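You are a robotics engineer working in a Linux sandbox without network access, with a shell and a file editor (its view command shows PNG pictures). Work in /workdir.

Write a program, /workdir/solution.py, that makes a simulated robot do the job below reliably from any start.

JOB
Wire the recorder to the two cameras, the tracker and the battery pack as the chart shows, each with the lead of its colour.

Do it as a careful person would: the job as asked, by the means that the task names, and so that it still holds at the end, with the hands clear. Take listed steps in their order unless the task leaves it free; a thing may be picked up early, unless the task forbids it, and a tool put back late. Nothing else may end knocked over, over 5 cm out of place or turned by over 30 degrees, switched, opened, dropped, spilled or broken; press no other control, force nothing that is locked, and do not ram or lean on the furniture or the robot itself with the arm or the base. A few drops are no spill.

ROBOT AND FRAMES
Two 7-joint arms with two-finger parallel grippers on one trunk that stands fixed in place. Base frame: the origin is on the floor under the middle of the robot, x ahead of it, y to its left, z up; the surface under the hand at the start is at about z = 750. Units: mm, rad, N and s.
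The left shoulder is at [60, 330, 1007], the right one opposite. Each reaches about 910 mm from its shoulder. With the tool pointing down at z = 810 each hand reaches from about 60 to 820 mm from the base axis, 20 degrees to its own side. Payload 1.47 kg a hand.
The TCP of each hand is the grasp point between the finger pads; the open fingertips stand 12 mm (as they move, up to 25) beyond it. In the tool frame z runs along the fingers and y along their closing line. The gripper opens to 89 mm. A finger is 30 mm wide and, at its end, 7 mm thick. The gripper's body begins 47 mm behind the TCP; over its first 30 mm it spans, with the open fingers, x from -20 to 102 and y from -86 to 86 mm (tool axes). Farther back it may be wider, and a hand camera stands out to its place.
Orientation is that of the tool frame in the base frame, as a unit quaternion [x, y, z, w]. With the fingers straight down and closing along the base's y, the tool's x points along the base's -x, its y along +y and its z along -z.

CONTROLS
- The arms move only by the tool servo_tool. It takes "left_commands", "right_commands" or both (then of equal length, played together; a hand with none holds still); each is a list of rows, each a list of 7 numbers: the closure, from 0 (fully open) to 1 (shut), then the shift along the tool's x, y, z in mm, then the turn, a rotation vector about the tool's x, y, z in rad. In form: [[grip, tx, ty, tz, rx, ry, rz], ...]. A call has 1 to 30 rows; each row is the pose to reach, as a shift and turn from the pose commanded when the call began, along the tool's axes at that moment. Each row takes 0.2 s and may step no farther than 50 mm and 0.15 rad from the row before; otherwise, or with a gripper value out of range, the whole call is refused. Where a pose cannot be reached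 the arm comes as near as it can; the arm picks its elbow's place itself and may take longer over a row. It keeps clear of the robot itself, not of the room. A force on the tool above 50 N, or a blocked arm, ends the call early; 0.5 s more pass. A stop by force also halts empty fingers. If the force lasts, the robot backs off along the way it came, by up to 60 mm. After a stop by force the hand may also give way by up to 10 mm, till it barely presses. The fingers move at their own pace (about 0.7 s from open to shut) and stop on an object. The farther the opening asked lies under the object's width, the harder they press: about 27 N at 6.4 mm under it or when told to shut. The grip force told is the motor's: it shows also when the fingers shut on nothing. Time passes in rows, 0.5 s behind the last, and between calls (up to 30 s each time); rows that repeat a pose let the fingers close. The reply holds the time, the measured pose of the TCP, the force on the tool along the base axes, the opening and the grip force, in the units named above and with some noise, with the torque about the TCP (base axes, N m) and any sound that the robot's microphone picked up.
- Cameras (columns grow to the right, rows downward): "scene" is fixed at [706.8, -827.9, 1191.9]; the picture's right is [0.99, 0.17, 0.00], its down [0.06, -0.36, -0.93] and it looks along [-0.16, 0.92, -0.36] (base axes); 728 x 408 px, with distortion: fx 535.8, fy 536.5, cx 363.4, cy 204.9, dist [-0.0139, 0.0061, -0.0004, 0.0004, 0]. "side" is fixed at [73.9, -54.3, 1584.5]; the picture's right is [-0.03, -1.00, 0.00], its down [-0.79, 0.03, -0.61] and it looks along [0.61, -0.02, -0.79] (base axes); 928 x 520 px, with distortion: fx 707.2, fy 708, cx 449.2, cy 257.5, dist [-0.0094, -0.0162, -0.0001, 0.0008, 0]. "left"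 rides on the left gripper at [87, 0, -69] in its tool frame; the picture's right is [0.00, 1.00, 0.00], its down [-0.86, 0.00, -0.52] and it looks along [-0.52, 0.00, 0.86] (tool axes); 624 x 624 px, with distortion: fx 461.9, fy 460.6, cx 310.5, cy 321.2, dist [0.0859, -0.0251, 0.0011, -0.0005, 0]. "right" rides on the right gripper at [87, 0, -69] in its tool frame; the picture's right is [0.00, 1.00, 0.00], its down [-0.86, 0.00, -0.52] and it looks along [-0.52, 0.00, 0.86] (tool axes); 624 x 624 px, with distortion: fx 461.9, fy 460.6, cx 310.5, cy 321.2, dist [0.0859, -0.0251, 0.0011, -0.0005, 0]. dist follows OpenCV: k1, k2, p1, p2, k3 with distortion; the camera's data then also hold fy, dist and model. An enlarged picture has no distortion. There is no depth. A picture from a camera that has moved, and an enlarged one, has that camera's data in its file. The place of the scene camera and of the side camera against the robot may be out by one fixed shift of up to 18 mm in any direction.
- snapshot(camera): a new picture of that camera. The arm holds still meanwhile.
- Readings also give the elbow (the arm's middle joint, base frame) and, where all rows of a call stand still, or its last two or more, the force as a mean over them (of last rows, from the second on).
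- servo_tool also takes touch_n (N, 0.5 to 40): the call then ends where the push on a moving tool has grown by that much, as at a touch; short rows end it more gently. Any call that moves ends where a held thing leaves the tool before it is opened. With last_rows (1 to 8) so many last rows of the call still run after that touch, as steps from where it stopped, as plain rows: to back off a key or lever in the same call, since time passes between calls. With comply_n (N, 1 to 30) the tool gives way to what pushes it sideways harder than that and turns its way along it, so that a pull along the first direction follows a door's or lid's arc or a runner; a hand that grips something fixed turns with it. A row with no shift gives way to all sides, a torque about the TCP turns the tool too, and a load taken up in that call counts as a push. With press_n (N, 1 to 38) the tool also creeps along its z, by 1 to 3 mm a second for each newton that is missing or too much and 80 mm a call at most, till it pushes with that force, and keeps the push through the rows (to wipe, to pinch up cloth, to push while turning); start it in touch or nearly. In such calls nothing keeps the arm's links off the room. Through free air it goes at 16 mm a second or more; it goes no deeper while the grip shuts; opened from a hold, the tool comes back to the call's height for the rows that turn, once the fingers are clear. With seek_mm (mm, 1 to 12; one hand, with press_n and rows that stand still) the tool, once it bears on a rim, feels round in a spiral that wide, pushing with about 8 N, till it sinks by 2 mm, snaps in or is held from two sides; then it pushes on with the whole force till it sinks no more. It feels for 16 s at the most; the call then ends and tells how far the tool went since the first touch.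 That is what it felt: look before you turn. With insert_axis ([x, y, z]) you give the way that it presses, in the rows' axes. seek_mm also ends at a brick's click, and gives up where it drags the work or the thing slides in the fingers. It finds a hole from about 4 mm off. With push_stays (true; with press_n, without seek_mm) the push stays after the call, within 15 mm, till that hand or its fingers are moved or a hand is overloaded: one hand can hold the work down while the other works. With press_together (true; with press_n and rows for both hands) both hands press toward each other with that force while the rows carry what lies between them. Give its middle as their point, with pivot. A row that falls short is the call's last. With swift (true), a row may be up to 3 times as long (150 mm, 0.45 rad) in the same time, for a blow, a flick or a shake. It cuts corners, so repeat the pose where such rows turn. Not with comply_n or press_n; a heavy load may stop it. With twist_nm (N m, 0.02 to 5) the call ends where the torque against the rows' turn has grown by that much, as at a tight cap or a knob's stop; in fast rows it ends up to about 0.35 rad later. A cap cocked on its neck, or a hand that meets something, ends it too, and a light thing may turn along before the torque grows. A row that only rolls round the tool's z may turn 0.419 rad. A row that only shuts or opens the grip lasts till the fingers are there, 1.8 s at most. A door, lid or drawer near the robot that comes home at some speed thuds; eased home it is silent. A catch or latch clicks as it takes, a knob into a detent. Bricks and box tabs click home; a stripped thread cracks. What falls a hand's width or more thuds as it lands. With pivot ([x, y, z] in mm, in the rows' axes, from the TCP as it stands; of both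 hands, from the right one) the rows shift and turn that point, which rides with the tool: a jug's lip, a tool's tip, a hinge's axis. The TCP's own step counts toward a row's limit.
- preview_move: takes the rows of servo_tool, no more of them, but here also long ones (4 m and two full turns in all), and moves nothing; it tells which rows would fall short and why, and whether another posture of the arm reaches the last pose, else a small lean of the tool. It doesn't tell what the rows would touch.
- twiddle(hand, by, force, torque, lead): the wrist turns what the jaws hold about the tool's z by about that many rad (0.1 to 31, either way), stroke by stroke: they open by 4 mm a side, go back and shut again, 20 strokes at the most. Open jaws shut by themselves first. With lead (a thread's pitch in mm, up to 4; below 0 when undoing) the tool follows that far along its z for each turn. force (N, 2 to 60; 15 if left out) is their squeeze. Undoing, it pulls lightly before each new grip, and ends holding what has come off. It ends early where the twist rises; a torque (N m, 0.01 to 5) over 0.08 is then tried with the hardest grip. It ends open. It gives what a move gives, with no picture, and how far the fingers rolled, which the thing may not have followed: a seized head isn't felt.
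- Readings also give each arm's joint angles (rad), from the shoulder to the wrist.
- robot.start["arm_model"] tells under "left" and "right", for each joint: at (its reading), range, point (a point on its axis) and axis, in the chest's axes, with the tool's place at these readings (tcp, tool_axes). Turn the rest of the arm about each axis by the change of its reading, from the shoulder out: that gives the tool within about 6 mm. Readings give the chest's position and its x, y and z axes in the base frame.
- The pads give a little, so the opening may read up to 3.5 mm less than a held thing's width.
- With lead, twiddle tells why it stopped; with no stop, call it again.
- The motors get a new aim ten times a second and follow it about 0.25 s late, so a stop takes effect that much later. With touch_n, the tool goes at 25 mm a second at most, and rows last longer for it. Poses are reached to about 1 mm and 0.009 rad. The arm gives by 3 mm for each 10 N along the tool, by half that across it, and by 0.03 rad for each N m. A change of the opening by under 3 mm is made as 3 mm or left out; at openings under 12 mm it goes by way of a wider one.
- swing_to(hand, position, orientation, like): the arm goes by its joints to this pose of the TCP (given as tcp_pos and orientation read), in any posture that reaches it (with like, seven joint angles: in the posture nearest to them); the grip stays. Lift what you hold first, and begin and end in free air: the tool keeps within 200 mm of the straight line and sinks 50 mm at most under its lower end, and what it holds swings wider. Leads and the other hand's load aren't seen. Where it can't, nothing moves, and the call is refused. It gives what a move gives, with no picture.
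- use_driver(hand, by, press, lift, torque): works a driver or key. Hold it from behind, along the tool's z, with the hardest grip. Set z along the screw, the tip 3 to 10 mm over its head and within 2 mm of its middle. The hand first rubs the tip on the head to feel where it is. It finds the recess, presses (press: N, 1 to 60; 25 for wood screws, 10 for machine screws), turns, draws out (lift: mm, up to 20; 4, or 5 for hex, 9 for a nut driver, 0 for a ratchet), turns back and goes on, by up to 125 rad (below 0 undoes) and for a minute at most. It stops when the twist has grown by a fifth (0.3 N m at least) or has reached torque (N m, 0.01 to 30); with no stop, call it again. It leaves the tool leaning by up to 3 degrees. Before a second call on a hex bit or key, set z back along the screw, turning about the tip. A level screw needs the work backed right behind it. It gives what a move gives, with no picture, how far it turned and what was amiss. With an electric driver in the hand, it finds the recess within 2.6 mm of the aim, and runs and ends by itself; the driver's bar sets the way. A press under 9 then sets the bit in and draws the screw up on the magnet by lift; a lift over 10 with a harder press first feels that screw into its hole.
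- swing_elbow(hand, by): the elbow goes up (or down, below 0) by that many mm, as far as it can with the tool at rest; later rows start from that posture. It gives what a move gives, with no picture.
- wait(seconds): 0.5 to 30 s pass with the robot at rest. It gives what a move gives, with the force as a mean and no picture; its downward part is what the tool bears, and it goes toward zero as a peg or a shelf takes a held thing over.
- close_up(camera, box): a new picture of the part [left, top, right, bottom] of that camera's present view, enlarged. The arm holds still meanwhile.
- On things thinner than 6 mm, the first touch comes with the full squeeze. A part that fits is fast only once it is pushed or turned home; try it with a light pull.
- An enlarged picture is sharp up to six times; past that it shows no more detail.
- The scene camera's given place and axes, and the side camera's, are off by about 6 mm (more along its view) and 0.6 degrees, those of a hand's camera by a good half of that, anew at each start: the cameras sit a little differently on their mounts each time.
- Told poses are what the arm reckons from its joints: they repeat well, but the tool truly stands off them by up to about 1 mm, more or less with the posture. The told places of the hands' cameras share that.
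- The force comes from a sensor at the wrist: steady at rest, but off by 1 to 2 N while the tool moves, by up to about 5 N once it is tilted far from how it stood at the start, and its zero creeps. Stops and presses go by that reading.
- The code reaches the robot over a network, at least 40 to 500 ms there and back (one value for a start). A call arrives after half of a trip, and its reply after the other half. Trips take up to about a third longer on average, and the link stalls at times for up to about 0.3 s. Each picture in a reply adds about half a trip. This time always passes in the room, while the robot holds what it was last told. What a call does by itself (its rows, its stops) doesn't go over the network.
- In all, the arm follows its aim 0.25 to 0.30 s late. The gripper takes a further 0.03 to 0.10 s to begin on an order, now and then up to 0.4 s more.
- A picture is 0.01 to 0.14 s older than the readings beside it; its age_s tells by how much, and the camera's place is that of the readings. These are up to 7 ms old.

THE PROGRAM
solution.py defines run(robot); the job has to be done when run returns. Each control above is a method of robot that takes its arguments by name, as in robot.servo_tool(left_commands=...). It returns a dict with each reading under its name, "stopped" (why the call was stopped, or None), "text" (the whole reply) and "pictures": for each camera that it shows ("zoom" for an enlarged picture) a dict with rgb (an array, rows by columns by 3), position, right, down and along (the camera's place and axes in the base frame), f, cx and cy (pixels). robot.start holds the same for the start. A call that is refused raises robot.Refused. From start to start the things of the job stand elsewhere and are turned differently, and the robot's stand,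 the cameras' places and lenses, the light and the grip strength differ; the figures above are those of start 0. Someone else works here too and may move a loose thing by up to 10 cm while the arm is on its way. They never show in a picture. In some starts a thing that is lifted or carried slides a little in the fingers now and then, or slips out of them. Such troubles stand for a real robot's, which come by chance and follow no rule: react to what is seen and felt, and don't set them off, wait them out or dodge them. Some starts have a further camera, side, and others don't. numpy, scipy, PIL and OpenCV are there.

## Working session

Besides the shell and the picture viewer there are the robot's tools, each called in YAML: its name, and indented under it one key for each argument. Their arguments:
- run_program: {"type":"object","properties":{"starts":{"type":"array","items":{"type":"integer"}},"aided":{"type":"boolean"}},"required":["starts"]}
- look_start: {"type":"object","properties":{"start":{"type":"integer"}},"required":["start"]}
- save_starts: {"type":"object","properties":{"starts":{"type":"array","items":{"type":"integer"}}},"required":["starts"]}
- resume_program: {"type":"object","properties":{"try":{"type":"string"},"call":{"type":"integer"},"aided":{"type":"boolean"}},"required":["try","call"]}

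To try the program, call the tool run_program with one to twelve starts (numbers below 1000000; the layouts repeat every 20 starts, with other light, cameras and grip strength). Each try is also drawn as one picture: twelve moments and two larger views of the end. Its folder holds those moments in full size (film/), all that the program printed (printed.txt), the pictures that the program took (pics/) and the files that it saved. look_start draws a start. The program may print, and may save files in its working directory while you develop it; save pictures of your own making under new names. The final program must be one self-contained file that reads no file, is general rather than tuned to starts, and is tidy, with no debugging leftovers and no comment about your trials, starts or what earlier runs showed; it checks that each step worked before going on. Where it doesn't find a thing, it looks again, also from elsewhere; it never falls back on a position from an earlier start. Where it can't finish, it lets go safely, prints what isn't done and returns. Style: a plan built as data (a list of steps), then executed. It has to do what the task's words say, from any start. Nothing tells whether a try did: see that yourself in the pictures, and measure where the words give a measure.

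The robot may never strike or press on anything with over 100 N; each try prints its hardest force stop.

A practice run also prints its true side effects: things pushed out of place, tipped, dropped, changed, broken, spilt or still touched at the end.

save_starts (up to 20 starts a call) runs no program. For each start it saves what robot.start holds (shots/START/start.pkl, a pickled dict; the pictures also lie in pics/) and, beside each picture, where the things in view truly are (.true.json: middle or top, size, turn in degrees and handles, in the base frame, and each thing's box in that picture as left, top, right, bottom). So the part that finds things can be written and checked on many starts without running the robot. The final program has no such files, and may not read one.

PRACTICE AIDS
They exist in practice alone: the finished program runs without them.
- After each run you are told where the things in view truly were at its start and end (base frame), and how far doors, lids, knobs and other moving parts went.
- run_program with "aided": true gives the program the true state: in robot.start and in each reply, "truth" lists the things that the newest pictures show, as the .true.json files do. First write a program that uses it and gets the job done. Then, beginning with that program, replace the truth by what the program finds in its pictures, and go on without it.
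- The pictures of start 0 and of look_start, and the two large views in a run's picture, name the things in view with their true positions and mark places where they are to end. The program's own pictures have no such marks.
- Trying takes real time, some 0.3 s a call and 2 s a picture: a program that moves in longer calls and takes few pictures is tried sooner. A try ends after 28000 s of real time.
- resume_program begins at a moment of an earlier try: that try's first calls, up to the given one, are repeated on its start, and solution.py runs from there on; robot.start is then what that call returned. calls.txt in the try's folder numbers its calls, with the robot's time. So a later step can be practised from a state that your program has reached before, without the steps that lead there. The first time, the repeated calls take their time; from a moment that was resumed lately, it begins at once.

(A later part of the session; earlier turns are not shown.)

```bash
cd /workdir && cat src/50_arms.py src/60_job.py dev/dbg.py dev/build.sh dev/lg.sh dev/off.py
```

```text
# ---------------------------------------------------------------- moving the arms

TOOL_TO_HAND = np.diag([-1.0, 1.0, -1.0])
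CAMERA_AT, CAMERA_TILT = np.array([-87.0, 0, 69]), 31
FULL_OPENING = 89
WRIST_UP, REACH = 247, 705


def aimed(target, heading, tilt, distance):
    """The hand's goal that has its camera look at the target, tilted so far from straight down."""
    pitch = tilt - CAMERA_TILT
    camera = np.array(target, float) + distance * axes_of((heading, tilt, 0))[:, 2]
    return camera - axes_of((heading, pitch, 0)) @ CAMERA_AT, (heading, pitch, 0)


class Arms:
    """Both arms, driven in a working frame. A hand's frame has its fingers down and its camera behind."""

    def __init__(self, robot):
        self.robot, self.reading = robot, robot.start
        self.base = pose((0, 0, 0))
        self.mounts = {hand: np.zeros(6) for hand in HANDS}
        self.closure = {hand: max(0.0, 1 - self.width(hand) / FULL_OPENING) for hand in HANDS}
        self.cameras = {hand: self.place(hand).inverse() * View(robot.start["pictures"][hand], hand).told
                        for hand in HANDS}
        chest = np.array(robot.start["chest position"])
        self.shoulders = {hand: chest + robot.start["arm_model"][hand]["point"][0] for hand in HANDS}

    def place(self, hand):
        axes = Rotation.from_quat(self.reading[hand + "_orientation"]).as_matrix() @ TOOL_TO_HAND
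        return self.base.inverse() * Frame(self.reading[hand + "_tcp_pos"], axes)

    def width(self, hand):
        return self.reading[hand + "_gripper_width"]

    def force(self, hand):
        return np.array(self.reading[hand + "_contact_force"]) @ self.base.axes

    def easy_heading(self, hand, position):
        """The heading that leaves the last wrist joint in the middle of its range."""
        outward = heading_of(position - self.base.into(self.shoulders[hand]))
        return outward + (168 if hand == "left" else -180)

    def spare_reach(self, hand, place):
        return REACH - np.linalg.norm(place.out(WRIST_UP * UP) - self.base.into(self.shoulders[hand]))

    def goal_now(self, hand):
        place = self.place(hand)
        angles = angles_of(place.axes)
        wound = np.degrees(self.reading[hand + "_joint angles"][-1]) * (1 if hand == "left" else -1)
        angles[0] = nearest_turn(angles[0], self.easy_heading(hand, place.origin) + wound)
        return place.origin, angles

    def row(self, hand, place):
        step = self.place(hand).inverse() * place
        turn = Rotation.from_matrix(step.axes).as_rotvec()
        return [self.closure[hand], *map(float, TOOL_TO_HAND @ step.origin), *map(float, TOOL_TO_HAND @ turn)]

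    def play(self, rows, **options):
        self.reading = self.robot.servo_tool(**{hand + "_commands": r for hand, r in rows.items()}, **options)
        return not self.reading["stopped"]

    def move(self, goals, step=45, turn=8, **options):
        """Take hands straight to their goals (position, angles); tell whether they got there."""
        ends = {}
        for hand, (position, (heading, pitch, roll)) in goals.items():
            position = np.array(position, float)
            ends[hand] = position, np.array([nearest_turn(heading, self.easy_heading(hand, position)), pitch, roll])
        for _ in range(8):
            starts = {hand: self.goal_now(hand) for hand in ends}
            ways = {hand: [b - a for a, b in zip(starts[hand], ends[hand])] for hand in ends}
            count = max(1 + int(max(np.linalg.norm(shift) / step, abs(swing).sum() / turn))
                        for shift, swing in ways.values())
            parts = np.arange(1, min(count, 20) + 1) / count
            rows = {hand: [self.row(hand, pose(starts[hand][0] + part * shift, *(starts[hand][1] + part * swing)))
                           for part in parts] for hand, (shift, swing) in ways.items()}
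            if not self.play(rows, **options):
                return False
            if count <= 20:
                break
        return all(np.linalg.norm(self.place(hand).origin - ends[hand][0]) < 8 for hand in ends)

    def shift(self, hand, by, step=20, **options):
        """Shift a hand from where it was last told to be."""
        count = 1 + int(np.linalg.norm(by) / step)
        along = TOOL_TO_HAND @ (np.array(by, float) @ self.place(hand).axes)
        rows = [[self.closure[hand], *map(float, along * k / count), 0, 0, 0] for k in range(1, count + 1)]
        return self.play({hand: rows}, **options)

    def jaws(self, hand, opening):
        if opening and abs(opening - self.width(hand)) < 0.8:
            return
        self.closure[hand] = float(np.clip(1 - opening / FULL_OPENING, 0, 1))
        self.play({hand: [[self.closure[hand], 0, 0, 0, 0, 0, 0]]})

    def placed(self, view):
        view.frame = self.base.inverse() * view.told.nudged(self.mounts[view.hand])
        return view

    def look(self, hand):
        reply = self.robot.snapshot(camera=hand)
        return self.placed(View(reply["pictures"][hand], hand, self.width(hand) > 85))

    def zoom(self, hand, point, radius):
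        """An enlarged picture of a ball around a point."""
        lens = View(self.robot.start["pictures"][hand], hand)
        camera = self.place(hand) * self.cameras[hand].nudged(self.mounts[hand])
        half = radius * lens.focal[0] / np.linalg.norm(point - camera.origin)
        middle = np.clip(lens.project(point, camera), half, np.array(lens.rgb.shape[1::-1]) - half)
        reply = self.robot.close_up(camera=hand, box=[int(x) for x in np.r_[middle - half, middle + half]])
        return self.placed(View(reply["pictures"]["zoom"], hand))

    def rest(self, seconds=0.5):
        self.reading = self.robot.wait(seconds=seconds)

    def go(self, hand, place, **options):
        return self.move({hand: (place.origin, angles_of(place.axes))}, **options)

    def settle(self, hand, point, target):
        """Trim a hand until a point that rides with it is in line with the target, seen along v."""
        for _ in range(4):
            error = target - self.place(hand).out(point)
            if np.hypot(error[0], error[2]) < 0.35:
                return
            self.shift(hand, 0.7 * error * [1, 0, 1])


# ---------------------------------------------------------------- the steps of the job

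Step = namedtuple("Step", "action args")
Lead = namedtuple("Lead", "colour plugs course covered")
PARKED = {"left": ((-70, 20, 260), (170, 0, 0)), "right": ((470, -50, 240), (190, 0, 0))}
SOCKET_VIEWS = {
    "right": [(370, 25, 45, 260), (420, 140, 42, 220), (380, 100, 58, 210), (300, 115, 38, 200)],
    "left": [(100, 90, 45, 240), (60, 55, 40, 200), (120, 90, 62, 210), (60, 135, 45, 200)],
}
TOW_HEIGHT, TOW_SPAN = 210, 310


class Job:
    def __init__(self, robot):
        self.arms = Arms(robot)
        self.chart, self.wiring, self.table = None, {}, None
        self.held, self.seated = {}, set()
        self.leads = {}

    def kinds(self, colour):
        return [socket.kind for socket in self.wiring[colour]]

    def chooser(self, table):
        return GraspChooser(self.arms, table, self.chart, self.seated)

    def must_move(self, goals, **options):
        if not self.arms.move(goals, **options):
            raise Trouble("a hand did not get where it was sent")

    def must_go(self, hand, place, **options):
        self.must_move({hand: (place.origin, angles_of(place.axes))}, **options)

    def park(self, *hands):
        self.must_move({hand: PARKED[hand] for hand in hands})

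    # ---- looking around

    def find_rail(self):
        arms = self.arms
        arms.base = guess_rail([View(arms.robot.start["pictures"][hand], hand) for hand in HANDS])
        sightings = []
        for hand, views in SOCKET_VIEWS.items():
            for u, heading, tilt, distance in views:
                self.must_move({hand: aimed((u, 0, SOCKET_Z), heading, tilt, distance)})
                arms.rest()
                sightings += sight_sockets(arms.look(hand), 10 if sightings else 16)
                arms.base, arms.mounts, error = adjust(arms.base, sightings)
            if hand == "right":
                self.park(hand)
        LOG('CAL', arms.base.origin, angles_of(arms.base.axes)[0], arms.mounts, error, len(sightings))  #dev
        _pk.dump(dict(base=(arms.base.origin, arms.base.axes), mounts=arms.mounts), open('cal.pkl', 'wb'))  #dev

    def read_chart(self):
        self.must_move({"left": aimed((220, 370, 150), 75, 65, 480)})
        view = self.arms.look("left")
        self.chart = find_chart(view)
        colours = self.chart and read_chart(view, self.chart)
        LOG('CHART', self.chart.origin, angles_of(self.chart.axes), colours)  #dev
        if not colours:
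            raise Trouble("the chart could not be read")
        self.wiring = {colour: [s for s, c in zip(SOCKETS, colours) if c == colour] for colour in COLOURS}

    def survey(self):
        arms = self.arms
        self.must_move({"left": aimed((90, 130, 0), 270, 0, 340)})
        self.must_move({"right": aimed((390, 130, 0), 270, 0, 340)})
        self.table = TableMap([arms.look(hand) for hand in HANDS], self.chart)
        self.leads = {}
        for colour, sockets in self.wiring.items():
            if not self.seated & set(sockets):
                plugs = sorted(self.table.plugs(colour, self.kinds(colour))[:2], key=lambda plug: plug.middle[0])
                if len(plugs) == 2:
                    self.leads[colour] = Lead(colour, plugs, *self.table.trace(colour, plugs[0].tail, plugs[1].tail))
                    LOG('LEAD', colour, [(p.kind.name, p.middle.round(), round(p.heading), round(p.misfit, 2)) for p in plugs], self.leads[colour].covered)  #dev

    def next_lead(self):
        """The lead to take next: one that lies on top, has room around its plug and is near the rail."""
        def effort(lead):
            grasp = self.chooser(self.table).for_plug("left", lead.plugs[0], False)
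            LOG('EFFORT', lead.colour, grasp and (angles_of(grasp.place.axes), grasp.opening, grasp.cost))  #dev
            return 60 * (lead.covered > 3) + 2 * lead.covered + (grasp.cost if grasp else 45) \
                + 0.15 * lead.plugs[1].middle[1]

        if not self.leads:
            raise Trouble("no whole lead was found on the table")
        return min(self.leads.values(), key=effort)

    def look_at_plug(self, hand, colour, near, heading, backwards):
        """Hover over a plug and find it anew; gives the plug and the map around it."""
        arms = self.arms
        for _ in range(3):
            hover = pose((near[0], near[1], 135), heading + 180 * backwards)
            while min(arms.spare_reach(hand, hover), room_at(hover.out(hand_shape(30)), self.chart, ()) - 15) < 0:
                hover.origin += 10 * toward(heading_of(arms.base.into(arms.shoulders[hand]) - hover.origin))
            self.must_go(hand, hover)
            arms.rest()
            table = TableMap([arms.look(hand)], self.chart,
                             ((near[0] - 160, near[0] + 160), (near[1] - 160, near[1] + 160)))
            plug = min(table.plugs(colour, self.kinds(colour)), default=None,
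                       key=lambda plug: np.linalg.norm(plug.middle - near))
            if plug is None:
                break
            LOG('SEEN', colour, plug.kind.name, plug.on_side, plug.frame.out([(plug.kind.nose - 38) / 2, 0, 0]), plug.heading, plug.misfit)  #dev
            if np.linalg.norm((plug.middle - near)[:2]) < 35 and abs(nearest_turn(plug.heading - heading, 0)) < 30:
                return plug, table
            near, heading = plug.middle, plug.heading
        raise Trouble(f"the {colour} plug is not where it was")

    # ---- handling

    def close_on(self, hand, grasp):
        """Lower the fingers along their own line into a grasp and shut them."""
        arms = self.arms
        arms.jaws(hand, grasp.opening)
        self.must_go(hand, grasp.place * pose(75 * UP))
        arms.go(hand, grasp.place * pose(5 * UP), step=5, touch_n=5)
        if np.linalg.norm(arms.place(hand).origin - grasp.place.origin) > 8:
            raise Trouble("the fingers met something on their way down")
        arms.go(hand, grasp.place, step=2, touch_n=4)
        arms.jaws(hand, 0)

    def pick(self, hand, plug, table, backwards):
        arms = self.arms
        grasp = self.chooser(table).for_plug(hand, plug, backwards)
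        if grasp is None:
            raise Trouble(f"there is no room to grip the {plug.colour} plug")
        LOG('GRASP', angles_of(grasp.place.axes), grasp.opening, grasp.cost)  #dev
        self.close_on(hand, grasp)
        if abs(arms.width(hand) - plug.kind.width) > 1.4:
            raise Trouble(f"the grip on the {plug.colour} plug is wrong")
        lying = arms.place(hand).inverse() * plug.frame
        pitch = angles_of(lying.axes)[1]
        self.held[hand] = Plug(plug.colour, plug.kind, pose(lying.origin * [1, 0, 1], 180 * backwards, pitch), 0)
        arms.go(hand, arms.place(hand) * pose(75 * UP), step=20)
        self.inspect(hand)

    def inspect(self, hand):
        """See how a held plug sits in the fingers."""
        arms, plug = self.arms, self.held[hand]
        place = arms.place(hand)
        view = arms.zoom(hand, place.out(plug.middle), 32)
        frame, misfit = fit_outline(view, plug.colour, (plug.kind.width, plug.kind.height), plug.kind.nose,
                                    place * plug.frame, [0, 1, 2, 4, 5], [6, 1, 6, 15, 1])
        frame = place.inverse() * frame
        LOG('INHAND', hand, plug.kind.name, plug.frame.origin, angles_of(plug.frame.axes), '->', frame.origin, angles_of(frame.axes), misfit)  #dev

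    def take_first(self, lead):
        self.park("right")
        self.arms.jaws("left", 35)
        plug = lead.plugs[0]
        self.pick("left", *self.look_at_plug("left", lead.colour, plug.middle, plug.heading, False), False)

    def tow_goal(self, colour, far):
        """A clear spot in the right hand's reach that the far plug can be drawn to, and the way there."""
        clutter = cv2.GaussianBlur(self.table.besides(colour), (0, 0), 14)
        options = []
        for heading, length in itertools.product(range(160, 215, 5), range(20, 320, 10)):
            spot = far + length * toward(heading)
            hand = spot + TOW_SPAN * toward(heading)
            short = -self.arms.spare_reach("right", pose(spot * [1, 1, 0] + 30 * UP))
            options.append((600 * clutter[self.table.cell(spot)] + max(0, short + 10) + 2 * max(0, 105 - spot[1])
                            + 0.5 * max(0, -50 - hand[0]) + 0.3 * max(0, 40 - hand[1]) + 0.02 * length
                            + 0.1 * abs(heading - 180), heading, length))
        _, heading, length = min(options)
        return far + length * toward(heading), heading

    def take_second(self, lead):
        arms, far = self.arms, lead.plugs[1].middle
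        arms.jaws("right", 35)
        for attempt in range(3):
            spot, heading = self.tow_goal(lead.colour, far)
            LOG('TOW', far, spot, heading)  #dev
            for point in (far, spot):
                target = (point + TOW_SPAN * toward(heading)) * [1, 1, 0] + TOW_HEIGHT * UP
                while arms.spare_reach("left", pose(target)) < 0:
                    target += 10 * toward(heading)
                self.must_move({"left": (target, (heading, 0, 0))}, step=20)
            plug, table = self.look_at_plug("right", lead.colour, spot, heading + 180, True)
            grasp = self.chooser(table).for_plug("right", plug, True)
            if grasp and grasp.cost < 15:
                break
            far = plug.middle
        self.pick("right", plug, table, True)

    def carry(self, colour):
        """Lift the lead over the rail and bend it so that both noses point at the sockets."""
        arms = self.arms
        left, right = (arms.place(hand).origin for hand in HANDS)
        across = unit((left - right) * [1, 1, 0])
        high = right + 30 * toward(heading_of(arms.base.into(arms.shoulders["right"]) - right))
        high[2] = 220
        heading = heading_of(across)
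        first = self.wiring[colour][0].u
        self.must_move({"left": (high + 310 * across, (heading, 0, 0)), "right": (high, (heading, 0, 0))}, step=25)
        u = min(first, 100)
        self.must_move({"left": ((u - 35, -70, 220), (180, 0, 0)), "right": ((u + 275, -70, 220), (180, 0, 0))}, step=25)
        self.must_move({"left": ((u, -70, 160), (90, 0, 0)), "right": ((u + 240, -70, 160), (270, 0, 0))}, step=25, turn=6)
        roll = self.plug_place("left", self.wiring[colour][0], 20)[1]
        self.must_move({"left": ((first, -60, 110), (90, 0, roll)), "right": ((first + 240, -60, 120), (270, 0, 0))}, step=25)

    def plug_place(self, hand, socket, gap):
        """The hand's place that has the held plug's nose so far before the socket, and the roll it needs."""
        plug = self.held[hand]
        for roll in (0, -6, -12, -18, -24) if socket.kind is BARREL else (0,):
            place = pose((socket.u, -plug.kind.nose - gap, SOCKET_Z), 90, 0, roll) * plug.frame.inverse()
            if self.arms.spare_reach(hand, place) > 15:
                break
        return place, roll

    def depth(self, hand):
        """How far the held plug's body is from the devices' faces."""
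        return -(self.arms.place(hand) * self.held[hand].frame).origin[1]

    def insert(self, hand, socket):
        arms, plug = self.arms, self.held[hand]
        front = self.plug_place(hand, socket, 4)[0]
        self.must_go(hand, pose((0, -15, 35)) * front, step=25)
        self.inspect(hand)
        self.must_go(hand, pose((0, -6, 0)) * front, step=10)
        arms.go(hand, front, step=10)
        tip = plug.frame.out([plug.kind.nose, 0, 0])
        for du, dz in [(0, 0), (0, 1.3), (0, -1.3), (1.3, 0), (-1.3, 0), (1.3, 1.3), (-1.3, 1.3), (1.3, -1.3), (-1.3, -1.3)]:
            arms.settle(hand, tip, np.array([socket.u + du, 0, SOCKET_Z + dz]))
            arms.shift(hand, (0, plug.kind.nose + 12, 0), step=2, touch_n=4)
            LOG('TRY', du, dz, self.depth(hand), plug.kind.nose, arms.place(hand).out(tip))  #dev
            for _ in range(20):
                arms.shift(hand, (0, 2.5, 0))
                LOG('PUSH', round(self.depth(hand), 2), arms.force(hand), 'snap' in arms.reading['text'])  #dev
                if -arms.force(hand)[1] > 25:
                    break
            if self.depth(hand) < plug.kind.nose - 2.5:
                break
            arms.shift(hand, (0, -22, 0))
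        else:
            raise Trouble(f"the {plug.colour} plug did not find the {socket.name} socket")
        for _ in range(8):
            push = -arms.force(hand)[1]
            if push < 1:
                break
            arms.shift(hand, (0, -max(1.5, 0.55 * push), 0))
        LOG('END', self.depth(hand), arms.force(hand), (arms.place(hand) * plug.frame).origin)  #dev
        arms.jaws(hand, plug.kind.width + 9)
        del self.held[hand]
        self.seated.add(socket)
        arms.shift(hand, 70 * arms.place(hand).axes[:, 2])
        self.park(hand)
        arms.jaws(hand, FULL_OPENING)


def run(robot):
    job = Job(robot)
    job.find_rail()
    job.read_chart()
    for _ in range(4):
        job.survey()
        lead = job.next_lead()
        job.take_first(lead)
        job.take_second(lead)
        job.carry(lead.colour)
        for hand, socket in zip(HANDS, job.wiring[lead.colour]):
            job.insert(hand, socket)


# ======== development wrapper (not part of the final program)
import pickle as _pk, time as _time, sys as _sys
np.set_printoptions(precision=2, suppress=True, linewidth=200)
_TRUE = pose((399.3, 24.2, 750), -45)
_log = open('log.txt', 'w', buffering=1)
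def LOG(*a): print(*a, file=_log)
def _f(a, n=1): return '[' + ' '.join(f'{x:.{n}f}' for x in np.ravel(a)) + ']'
class Spy:
    def __init__(s, robot): s.r = robot; s.start = robot.start; s.Refused = robot.Refused; s.n = 0; s.truth = None; s.last = robot.start
    seen = set()
    def changed(s, t):
        k = (t['name'], *np.round(t['centre']), round(t['yaw']), round(t['tilt'])); new = k not in s.seen; s.seen.add(k); return new
    def __getattr__(s, name):
        def call(**kw):
            r = getattr(s.r, name)(**kw); s.n += 1
            f = _sys._getframe(1); who = []
            while f and f.f_code.co_name not in ('run', '_run', '<module>'):
                if f.f_code.co_name not in ('play', '<lambda>', '<listcomp>'): who.append(f.f_code.co_name)
                f = f.f_back
            opts = {k: v for k, v in kw.items() if not k.endswith('_commands')}
            hands = [h for h in HANDS if h + '_commands' in kw]
            line = f"{s.n} {'<'.join(who[:3])} {opts or ''}"
            if 'left_tcp_pos' in r:
                s.last = r
                line = f"{r['time_s']:.0f}s " + line
                for h in hands or HANDS:
                    p = _TRUE.inverse() * Frame(r[h + '_tcp_pos'], Rotation.from_quat(r[h + '_orientation']).as_matrix() @ TOOL_TO_HAND)
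                    line += f" | {h[0].upper()} {_f(p.origin)} {_f(angles_of(p.axes))} F{_f(np.array(r[h + '_contact_force']) @ _TRUE.axes)} w{r[h + '_gripper_width']} q{_f(r[h + '_joint angles'][5:])} e{_f(_TRUE.into(r[h + '_elbow']), 0)}"
                extra = [l for l in r['text'].split('\n') if not l.startswith(('time_s', 'left_', 'right_', 'chest', 'left joints', 'right joints', 'truth'))]
                if extra: line += ' || ' + ' / '.join(extra)
            LOG(line)
            if r.get('truth') and r.get('pictures'):
                s.truth = r['truth']['things'] if isinstance(r['truth'], dict) else r['truth']
                LOG('     T', '; '.join(f"{t['name'][0]} {_f(_TRUE.into(t['centre']))} {(t['yaw'] + 135) % 360:.0f} t{t['tilt']:.0f}" for t in s.truth if t['name'].endswith('plug') and s.changed(t)))
            return r
        return call
_run = run
def run(robot):
    t0 = _time.time(); spy = Spy(robot)
    _run(spy)
    print('real', round(_time.time() - t0), 'calls', spy.n)
#!/bin/bash
cd /workdir
if [ "$1" = final ]; then cat src/[0-8]*.py | grep -v '#dev$' > solution.py
else cat src/[0-8]*.py $@ dev/dbg.py > solution.py; fi
python3 -m py_compile solution.py
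grep -v '^     T $' $1/log.txt | sed -E 's/ e\[[^]]*\]//g; s/ q\[[^]]*\]//g; s/<must_move//; s/<must_go//; s/np.float64//g; s/array//g; s/ +/ /g; s/the force on the tool changed.*/touch/; s/([0-9]\.[0-9]{2})[0-9]+/\1/g' | cut -c1-${2:-200}
import sys,time,glob,json,pickle,os; sys.path.insert(0,'/workdir/dev')
from PIL import Image
exec(''.join(open(f).read() for f in sorted(glob.glob('/workdir/src/[0-8]*.py'))))
from mont import mont
np.set_printoptions(precision=2, suppress=True, linewidth=200)
TRUE=pose((399.3,24.2,750),-45)
def loadview(f,hand=None,cal=None):
    p=json.load(open(f[:-4]+'.json')); p['rgb']=np.array(Image.open(f).convert('RGB'))
    v=View(p,hand or f.split('_')[-1][:-4]); v.file=f
    if cal is None and os.path.exists(os.path.dirname(f)+'/../cal.pkl'): cal=pickle.load(open(os.path.dirname(f)+'/../cal.pkl','rb'))
    if cal: v.frame=Frame(*cal['base']).inverse()*v.told.nudged(cal['mounts'][v.hand])
    return v
def handpics(run): return [f for f in sorted(glob.glob(run+'/pics/*.png')) if f.endswith(('left.png','right.png')) and not os.path.basename(f).startswith('000')]
KINDS=dict(red=[USB_A,USB_C],blue=[USB_A,USB_C],green=[BARREL],yellow=[NET])
def overlay(v,frame,size,S=4,half=None):
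    pts=[v.project(frame.out(p)) for p in plug_parts(*size)]; c=np.concatenate(pts[:2]); m=(c.min(0)+c.max(0))/2
    half=half or int((c.max(0)-c.min(0)).max()*.75); o=(m-half).round(); S=400/(2*half)
    M=np.array([[S,0,-S*o[0]],[0,S,-S*o[1]]]); im=cv2.warpAffine(v.rgb,M,(400,400),flags=cv2.INTER_CUBIC)
    for p in pts: cv2.polylines(im,[(cv2.convexHull(((p-o)*S).astype(np.float32))*16).astype(np.int32)],True,(255,0,255),1,cv2.LINE_AA,4)
    return im
```

```bash
cd /workdir && ls runs runs/011_start3 runs/011_start3/film; grep -n "TRY\|PUSH\|END\|INHAND" runs/011_start3/log.txt | cut -c1-220 | sed -E 's/np.float64//g' | head -150
```

```text
runs:
002_start0
003_start0
004_start0
005_start0
006_start0
007_start12
007_start8
008_start12
008_start8
009_start3
009_start4
009_start7
009_start8
010_start3
010_start8
011_start3
011_start8

runs/011_start3:
cal.pkl
calls.txt
film
film.png
log.txt
pics
printed.txt
solution.py

runs/011_start3/film:
00_0s.png
01_23s.png
02_49s.png
03_87s.png
04_116s.png
05_146s.png
06_181s.png
07_228s.png
08_285s.png
09_398s.png
10_496s.png
11_594s.png
71:INHAND left USB-A [ 19.66   0.   -20.32] [ 0. -0.  0.] -> [ 14.82  -0.57 -17.35] [-0.   -6.74 -0.  ] 0.2608805049004341
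90:INHAND right USB-C [-20.54   0.   -21.21] [180.    -0.25   0.  ] -> [-22.61  -0.8  -19.34] [179.87  -0.29  -0.  ] 0.22880677321463241
98:INHAND left USB-A [ 19.66   0.   -20.32] [ 0. -0.  0.] -> [ 13.69  -0.49 -16.22] [ 0.36 -7.68  0.02] 0.2738377011507678
106:TRY 0 0 7.980849581376269 9 [204.98   1.02  35.67]
108:PUSH 8.19 [-2.56 -3.81  2.  ] False
110:PUSH 7.6 [-2.28 -5.23  1.4 ] False
112:PUSH 7.27 [-1.86 -7.35  1.1 ] False
114:PUSH 6.99 [-2.15 -9.61  2.3 ] False
116:PUSH 5.47 [ -1.16 -10.6    1.2 ] False
118:PUSH 5.36 [ -3.92 -12.08   2.9 ] False
120:PUSH 4.89 [ -3.65 -14.06   2.8 ] False
122:PUSH 4.36 [ -3.51 -15.76   2.6 ] False
124:PUSH 0.25 [ -3.08 -13.92   2.  ] True
126:PUSH 0.22 [ -4.01 -15.83   2.7 ] False
128:PUSH 0.24 [ -4.94 -19.15   3.  ] False
130:PUSH 0.25 [ -4.8  -21.41   3.  ] False
132:PUSH 0.27 [ -4.81 -23.53   3.  ] False
134:PUSH 0.13 [ -4.53 -25.8    3.  ] False
140:END 0.4583906353512113 [-3.68 -0.7   2.9 ] [204.56  -0.46  35.54]
148:INHAND right USB-C [-20.54   0.   -21.21] [180.    -0.25   0.  ] -> [-22.85   0.97 -20.8 ] [179.96  -0.47  -0.  ] 0.21202918162143272
154:TRY 0 0 7.502507533210235 6 [365.    -1.5   36.13]
156:PUSH 6.09 [-0.43 -2.69  2.4 ] False
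158:PUSH 5.89 [-2.5  -6.99  4.3 ] False
160:PUSH 5.89 [ -3.78 -10.67   6.2 ] False
162:PUSH 5.76 [ -5.27 -14.27   7.9 ] False
164:PUSH 5.7 [ -6.42 -18.51   9.2 ] False
166:PUSH 4.73 [ -7.99 -23.03   8.6 ] False
168:PUSH 4.27 [ -7.57 -24.44   7.8 ] False
170:PUSH 2.86 [ -7.92 -25.22   6.3 ] False
175:END 6.158386549878344 [ 0.07 -0.07 -0.1 ] [364.83  -6.16  35.45]
208:INHAND left barrel [ 20.15  -0.   -19.49] [0.   0.09 0.  ] -> [ 21.71  -0.08 -21.79] [ 0.78  4.36 -0.03] 0.1677382703067608
227:INHAND right barrel [-19.78  -0.   -20.34] [180.    -0.05   0.  ] -> [-21.19  -0.14 -20.83] [-179.79   -2.64    0.  ] 0.18140318100340858
235:INHAND left barrel [ 20.15  -0.   -19.49] [0.   0.09 0.  ] -> [ 16.45  -0.41 -17.63] [ 0.7  -5.14  0.03] 0.20471445285652565
243:TRY 0 0 8.409899849163466 10 [283.98   1.59  35.42]
245:PUSH 8.36 [-2.2  -2.33  0.3 ] False
247:PUSH 7.82 [-2.06 -3.74  0.3 ] False
249:PUSH 7.06 [-1.43 -6.22  0.  ] False
251:PUSH 6.04 [-2.5  -6.99  0.4 ] False
253:PUSH 5.74 [-1.16 -8.34  0.  ] False
255:PUSH 5.2 [ -0.6  -10.18   0.1 ] False
257:PUSH 4.73 [ -2.87 -12.44   0.7 ] False
259:PUSH 4.36 [ -2.45 -14.42   0.6 ] False
261:PUSH 0.02 [ -0.89 -13.01  -0.3 ] True
263:PUSH 0.02 [ -2.66 -15.05   0.4 ] False
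265:PUSH 0.08 [ -2.45 -16.96   0.2 ] False
267:PUSH 0.07 [ -2.04 -18.94   0.1 ] False
269:PUSH 0.01 [ -2.47 -22.2    0.3 ] False
271:PUSH -0.01 [ -2.26 -24.25   0.3 ] False
273:PUSH 0.12 [ -1.77 -25.88   0.1 ] False
279:END 0.05571703748882939 [-2.9  -0.77  0.5 ] [284.26  -0.06  35.06]
287:INHAND right barrel [-19.78  -0.   -20.34] [180.    -0.05   0.  ] -> [-19.66   1.43 -21.42] [179.95  -3.11  -0.  ] 0.15268101518614044
291:TRY 0 0 8.920547494699768 10 [449.4    1.08  35.75]
293:PUSH 8.71 [-2.28 -4.24  2.9 ] False
295:PUSH 7.87 [-4.55 -8.33  4.6 ] False
297:PUSH 6.96 [ -6.11 -10.73   5.8 ] False
299:PUSH 6.33 [ -7.68 -13.98   7.6 ] False
301:PUSH 3.78 [ -8.1  -13.69   6.6 ] False
303:PUSH -0.61 [ -6.82 -11.44   5.5 ] True
305:PUSH -0.53 [ -8.67 -16.24   7.1 ] False
307:PUSH -0.67 [-10.03 -19.84   8.2 ] False
309:PUSH -1.11 [-10.67 -23.02   8.6 ] False
311:PUSH -1.41 [-12.59 -26.06   8.9 ] False
313:END -1.4315265643270152 [-0.36 -0.92 -0.3 ] [449.44   1.43  34.36]
344:INHAND left network [ 19.96   0.   -19.48] [0.   0.11 0.  ] -> [ 20.34  -0.63 -20.74] [ 0.18  1.86 -0.  ] 0.20406645816118116
363:INHAND right network [-19.6   -0.   -18.84] [180.    -0.07   0.  ] -> [-19.45  -0.35 -20.32] [-179.79   -2.26    0.  ] 0.12555463509889503
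371:INHAND left network [ 19.96   0.   -19.48] [0.   0.11 0.  ] -> [ 20.77  -0.2  -20.22] [ 0.59  2.01 -0.01] 0.18450496646556905
379:TRY 0 0 11.030012503026846 13 [-0.52  1.97 35.6 ]
381:PUSH 10.39 [ 0.06 -2.62  1.3 ] False
383:PUSH 9.09 [ 0.13 -4.81  0.4 ] False
385:PUSH 6.58 [-2.06 -4.87  4.8 ] False
387:PUSH 5.89 [-0.09 -7.28  2.1 ] False
389:PUSH 5.29 [-0.1  -9.97  1.9 ] False
391:PUSH 4.44 [ -0.53 -12.37   2.3 ] False
393:PUSH 3.85 [ -0.19 -15.13   2.5 ] False
395:PUSH -0.32 [ -0.25 -12.8    1.7 ] True
397:PUSH -0.28 [ -0.61 -15.55   2.3 ] False
399:PUSH -0.32 [ -1.9  -19.65   3.3 ] False
401:PUSH -0.35 [ -2.12 -22.97   3.4 ] False
403:PUSH -0.47 [ -0.58 -27.5    2.7 ] False
407:END -0.2986805531649388 [-1.41  0.71  2.3 ] [-0.52  0.3  35.65]
415:INHAND right network [-19.6   -0.   -18.84] [180.    -0.07   0.  ] -> [-18.73   1.04 -21.89] [-179.94   -3.45    0.  ] 0.2121953052769448
419:TRY 0 0 10.437396587557675 13 [164.73   2.56  35.48]
421:PUSH 9.16 [-0.65 -3.18  1.6 ] False
423:PUSH 7.99 [-0.65 -5.87  3.2 ] False
425:PUSH 5.31 [-1.22 -5.58  3.2 ] False
427:PUSH 4.16 [ -2.51 -10.53   7.4 ] False
429:PUSH 3.52 [ -3.79 -14.63   8.8 ] False
431:PUSH 0.63 [-3.92 -9.96  6.3 ] False
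433:PUSH -1.03 [ -1.88 -12.44   5.7 ] True
435:PUSH -1.05 [ -3.16 -17.81   8.6 ] False
437:PUSH -1.6 [ -5.02 -22.9   10.5 ] False
439:PUSH -2.5 [ -4.88 -25.58  11.5 ] False
441:END -2.287742093752751 [ 1.5  5.3 -5.1] [164.1    2.29  33.37]
470:INHAND left USB-C [ 20.43   0.   -22.37] [ 0.   -0.06  0.  ] -> [ 26.04   0.28 -26.35] [-0.24  5.8   0.01] 0.23382259485525977
489:INHAND right USB-A [-20.18   0.   -21.89] [180.     0.09   0.  ] -> [-19.38  -0.6  -23.06] [-179.85    0.08   -0.  ] 0.1774762644327876
497:INHAND left USB-C [ 20.43   0.   -22.37] [ 0.   -0.06  0.  ] -> [ 24.03  -0.23 -25.45] [ 0.35  2.26 -0.01] 0.21803232869655848
502:TRY 0 0 7.792324157418484 6 [85.56 -1.79 35.69]
504:PUSH 7.43 [ 0.42 -2.83  2.5 ] False
506:PUSH 6.08 [ 0.27 -4.95  1.7 ] False
508:PUSH 5.72 [ 0.76 -7.57  1.9 ] False
510:PUSH 5.36 [ 0.96 -9.48  1.2 ] False
512:PUSH 4.41 [  0.82 -10.89   1.  ] False
514:PUSH 3.91 [  0.6  -13.65   0.5 ] False
516:PUSH 3.23 [  1.37 -15.42   0.1 ] False
518:PUSH -0.28 [ -0.47 -14.99   0.2 ] True
520:PUSH -0.26 [  0.16 -17.47  -0.3 ] False
522:PUSH -0.32 [  0.86 -20.16  -1.  ] False
524:PUSH -0.29 [  1.49 -22.77  -2.  ] False
526:PUSH -0.25 [  0.42 -25.95  -2.  ] False
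531:END 0.32056838009753363 [-2.47  1.21  3.4 ] [84.94 -0.32 36.04]
539:INHAND right USB-A [-20.18   0.   -21.89] [180.     0.09   0.  ] -> [-18.55   0.91 -24.39] [-179.98   -1.37    0.  ] 0.11633685392612558
547:TRY 0 0 7.071817296048533 9 [245.08   1.93  34.82]
549:PUSH 6.5 [-1.08 -6.01  4.5 ] False
551:PUSH 5.24 [ -3.57 -10.17   5.9 ] False
553:PUSH 4.85 [ -3.43 -13.14   7.1 ] False
555:PUSH 2.95 [ -3.93 -14.34   7.5 ] False
557:PUSH 2.4 [ -5.85 -17.94   9.5 ] False
559:PUSH -1.58 [ -4.92 -13.49   6.8 ] True
561:PUSH -1.66 [ -6.49 -18.58  10.7 ] False
563:PUSH -1.79 [ -7.35 -22.54  12.2 ] False
565:PUSH -2.53 [ -7.64 -25.93  11.4 ] False
567:END -2.5232684581535274 [-0.63  2.76 -2.1 ] [244.33   2.52  33.69]
```

View /workdir/runs/011_start3/film.png

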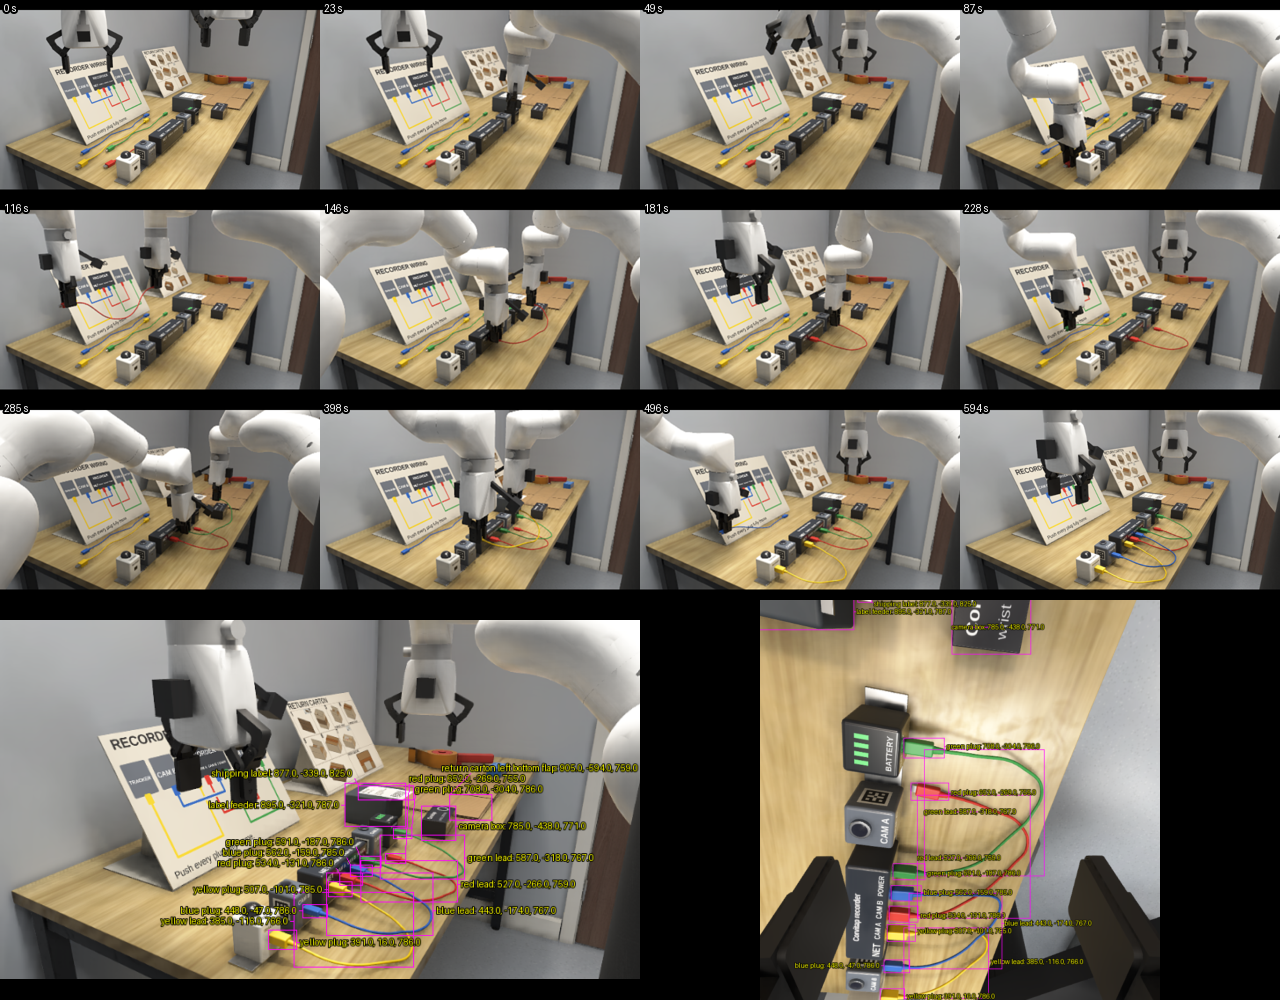

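```bash
cd /workdir && sed -n 140,180p runs/011_start3/log.txt | cut -c1-330; ls runs/011_start3/pics; cat dev/mont.py
```

```text
END 0.4583906353512113 [-3.68 -0.7   2.9 ] [204.56  -0.46  35.54]
158s 91 jaws<insert  | L [204.9 -19.7 56.0] [90.4 0.3 0.1] F[0.3 0.0 -0.4] w26.0 q[1.0 -1.6] e[-204 -27 414]
159s 92 shift<insert  | L [206.0 -20.3 125.5] [90.4 0.3 -0.2] F[0.1 0.3 0.5] w26.0 q[1.2 -1.6] e[-216 -26 434]
162s 93 move<must_move<park  | L [-70.9 20.6 259.6] [170.1 -0.0 0.3] F[0.4 0.1 -0.3] w26.0 q[1.2 -0.2] e[-494 -12 552]
164s 94 jaws<insert  | L [-69.6 20.2 260.5] [170.2 -0.0 0.3] F[0.6 0.1 0.0] w88.8 q[1.2 -0.2] e[-493 -11 552]
166s 95 move<must_move<must_go  | R [365.4 -45.4 91.7] [-89.7 -0.3 -0.2] F[-0.2 0.5 -0.3] w14.0 q[1.0 -1.0] e[46 -287 472]
96 zoom<inspect<insert {'camera': 'right', 'box': [191, 276, 429, 515]}
     T r [205.0 -14.5 36.0] 90 t91; r [365.5 -40.7 70.0] 90 t90
INHAND right USB-C [-20.54   0.   -21.21] [180.    -0.25   0.  ] -> [-22.85   0.97 -20.8 ] [179.96  -0.47  -0.  ] 0.21202918162143272
169s 97 move<must_move<must_go  | R [365.9 -35.4 56.2] [-90.2 -0.4 0.2] F[0.1 0.1 -0.3] w14.0 q[0.9 -1.1] e[48 -269 453]
170s 98 move<go<insert  | R [364.6 -29.7 56.3] [-89.6 -0.1 0.0] F[0.6 0.0 -0.4] w14.0 q[1.0 -1.0] e[49 -268 450]
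171s 99 shift<settle<insert  | R [366.0 -29.6 56.4] [-89.5 -0.1 0.0] F[0.1 0.1 -0.2] w14.0 q[1.0 -1.1] e[50 -267 450]
172s 100 shift<settle<insert  | R [365.8 -29.5 56.4] [-89.5 -0.1 0.0] F[-0.1 0.4 -0.2] w14.0 q[1.0 -1.1] e[50 -267 450]
174s 101 shift<insert {'touch_n': 4} | R [365.5 -27.1 57.7] [-89.5 -0.1 0.0] F[-0.0 0.4 -0.2] w14.0 q[1.0 -1.0] e[50 -267 449] || stopped in row 3 (right hand): the force on the tool changed by as much as was asked; the commanded pose now lies on the row's line, as far along as the tool got
TRY 0 0 7.502507533210235 6 [365.    -1.5   36.13]
175s 102 shift<insert  | R [366.1 -25.7 57.8] [-89.6 -0.1 0.0] F[-0.4 -2.7 2.4] w14.0 q[1.0 -1.0] e[51 -266 448]
PUSH 6.09 [-0.43 -2.69  2.4 ] False
176s 103 shift<insert  | R [366.1 -25.4 57.9] [-89.6 0.1 -0.0] F[-2.5 -7.0 4.3] w14.0 q[1.0 -1.0] e[51 -265 447]
PUSH 5.89 [-2.5  -6.99  4.3 ] False
177s 104 shift<insert  | R [366.0 -25.3 57.9] [-89.7 0.3 -0.1] F[-3.7 -10.7 6.2] w14.0 q[1.0 -1.0] e[52 -265 447]
PUSH 5.89 [ -3.78 -10.67   6.2 ] False
178s 105 shift<insert  | R [365.9 -25.1 57.9] [-89.8 0.5 -0.2] F[-5.2 -14.3 7.9] w14.0 q[1.0 -1.0] e[52 -265 446]
PUSH 5.76 [ -5.27 -14.27   7.9 ] False
179s 106 shift<insert  | R [365.8 -25.0 57.8] [-89.8 0.7 -0.3] F[-6.4 -18.5 9.2] w14.0 q[1.0 -1.0] e[52 -263 445]
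PUSH 5.7 [ -6.42 -18.51   9.2 ] False
180s 107 shift<insert  | R [366.1 -23.8 56.3] [-89.8 1.2 -0.5] F[-7.9 -23.1 8.6] w14.0 q[1.0 -1.0] e[54 -262 443]
PUSH 4.73 [ -7.99 -23.03   8.6 ] False
181s 108 shift<insert  | R [366.0 -23.3 55.9] [-89.9 1.3 -0.5] F[-7.5 -24.5 7.8] w14.0 q[1.0 -1.0] e[54 -261 442]
PUSH 4.27 [ -7.57 -24.44   7.8 ] False
182s 109 shift<insert  | R [365.8 -21.8 54.3] [-90.0 1.5 -0.6] F[-7.8 -25.2 6.3] w14.0 q[1.0 -1.0] e[55 -261 440]
PUSH 2.86 [ -7.92 -25.22   6.3 ] False
183s 110 shift<insert  | R [364.9 -22.6 54.2] [-89.6 0.3 0.0] F[1.3 -1.5 -5.5] w14.0 q[1.0 -1.0] e[52 -263 445]
184s 111 shift<insert  | R [364.7 -23.3 54.5] [-89.5 0.3 0.0] F[0.3 -1.3 -7.0] w14.0 q[1.0 -1.0] e[52 -264 446]
185s 112 shift<insert  | R [366.1 -23.0 59.7] [-89.5 -0.6 0.4] F[-1.2 -1.6 0.3] w14.0 q[1.0 -1.0] e[52 -267 450]
186s 113 shift<insert  | R [365.3 -25.7 57.0] [-89.5 -0.1 0.0] F[0.1 -0.1 -0.1] w14.0 q[1.0 -1.0] e[52 -267 449]
END 6.158386549878344 [ 0.07 -0.07 -0.1 ] [364.83  -6.16  35.45]
188s 114 jaws<insert  | R [365.3 -25.6 57.1] [-89.5 -0.1 0.0] F[0.1 0.1 0.1] w23.2 q[1.0 -1.0] e[52 -267 449]
189s 115 shift<insert  | R [365.4 -26.2 127.4] [-89.5 -0.1 0.0] F[0.4 0.1 0.1] w23.2 q[1.1 -1.0] e[45 -287 472]
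192s 116 move<must_move<park  | R [469.7 -48.4 239.3] [-170.2 -0.1 0.3] F[0.1 0.2 0.2] w23.2 q[1.5 0.3] e[113 -275 435]
194s 117 jaws<insert  | R [470.2 -48.8 240.1] [-170.2 0.1 -0.1] F[-0.1 0.2 0.1] w88.8 q[1.5 0.3] e[114 -275 436]
198s 118 move<must_move<survey  | L [90.2 91.0 237.6] [-89.7 -30.8 -0.1] F[1.1 -0.1 0.4] w88.8 q[1.2 1.8] e[-328 -21 526]
000_left.json
000_left.png
000_right.json
000_right.png
000_scene.json
000_scene.png
000_side.json
000_side.png
004_right.json
004_right.png
009_right.json
009_right.png
013_right.json
013_right.png
017_right.json
017_right.png
022_left.json
022_left.png
026_left.json
026_left.png
030_left.json
030_left.png
033_left.json
033_left.png
036_left.json
036_left.png
042_left.json
042_left.png
043_right.json
043_right.png
050_left.json
050_left.png
059_zoom.json
059_zoom.png
067_right.json
067_right.png
075_zoom.json
075_zoom.png
083_zoom.json
083_zoom.png
120_zoom.json
120_zoom.png
147_left.json
147_left.png
148_right.json
148_right.png
155_left.json
155_left.png
163_zoom.json
163_zoom.png
169_right.json
169_right.png
177_zoom.json
177_zoom.png
184_zoom.json
184_zoom.png
220_zoom.json
220_zoom.png
243_left.json
243_left.png
244_right.json
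244_right.png
249_left.json
249_left.png
257_zoom.json
257_zoom.png
264_right.json
264_right.png
271_zoom.json
271_zoom.png
278_zoom.json
278_zoom.png
307_zoom.json
307_zoom.png
330_left.json
330_left.png
331_right.json
331_right.png
336_left.json
336_left.png
343_zoom.json
343_zoom.png
350_right.json
350_right.png
357_zoom.json
357_zoom.png
364_zoom.json
364_zoom.png
391_zoom.json
391_zoom.png
import sys,numpy as np,cv2
from PIL import Image
def mont(files,out,cols=3,size=None):
    ims=[]
    for f in files:
        im=np.array(Image.open(f).convert('RGB')) if isinstance(f,str) else f.copy()
        if size: im=cv2.resize(im,(size,int(size*im.shape[0]/im.shape[1])),interpolation=cv2.INTER_AREA if size<im.shape[1] else cv2.INTER_CUBIC)
        if isinstance(f,str): cv2.putText(im,f.split('/')[-1][:-4],(5,18),0,0.55,(255,0,255),2)
        ims.append(im)
    h=max(i.shape[0] for i in ims); w=max(i.shape[1] for i in ims)
    rows=-(-len(ims)//cols); M=np.zeros((rows*h,cols*w,3),np.uint8)
    for k,im in enumerate(ims):
        M[k//cols*h:k//cols*h+im.shape[0],k%cols*w:k%cols*w+im.shape[1]]=im
    Image.fromarray(M).save(out)
if __name__=='__main__':
    mont(sys.argv[4:],sys.argv[1],int(sys.argv[2]),int(sys.argv[3]) or None)
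```

```bash
cd /workdir && P=runs/011_start3/pics; python3 dev/mont.py v/a.png 4 390 $P/059_zoom.png $P/083_zoom.png $P/075_zoom.png $P/120_zoom.png $P/163_zoom.png $P/184_zoom.png $P/177_zoom.png $P/220_zoom.png $P/257_zoom.png $P/278_zoom.png $P/271_zoom.png $P/307_zoom.png $P/343_zoom.png $P/364_zoom.png $P/357_zoom.png $P/391_zoom.png
```

```text
(no output)
```

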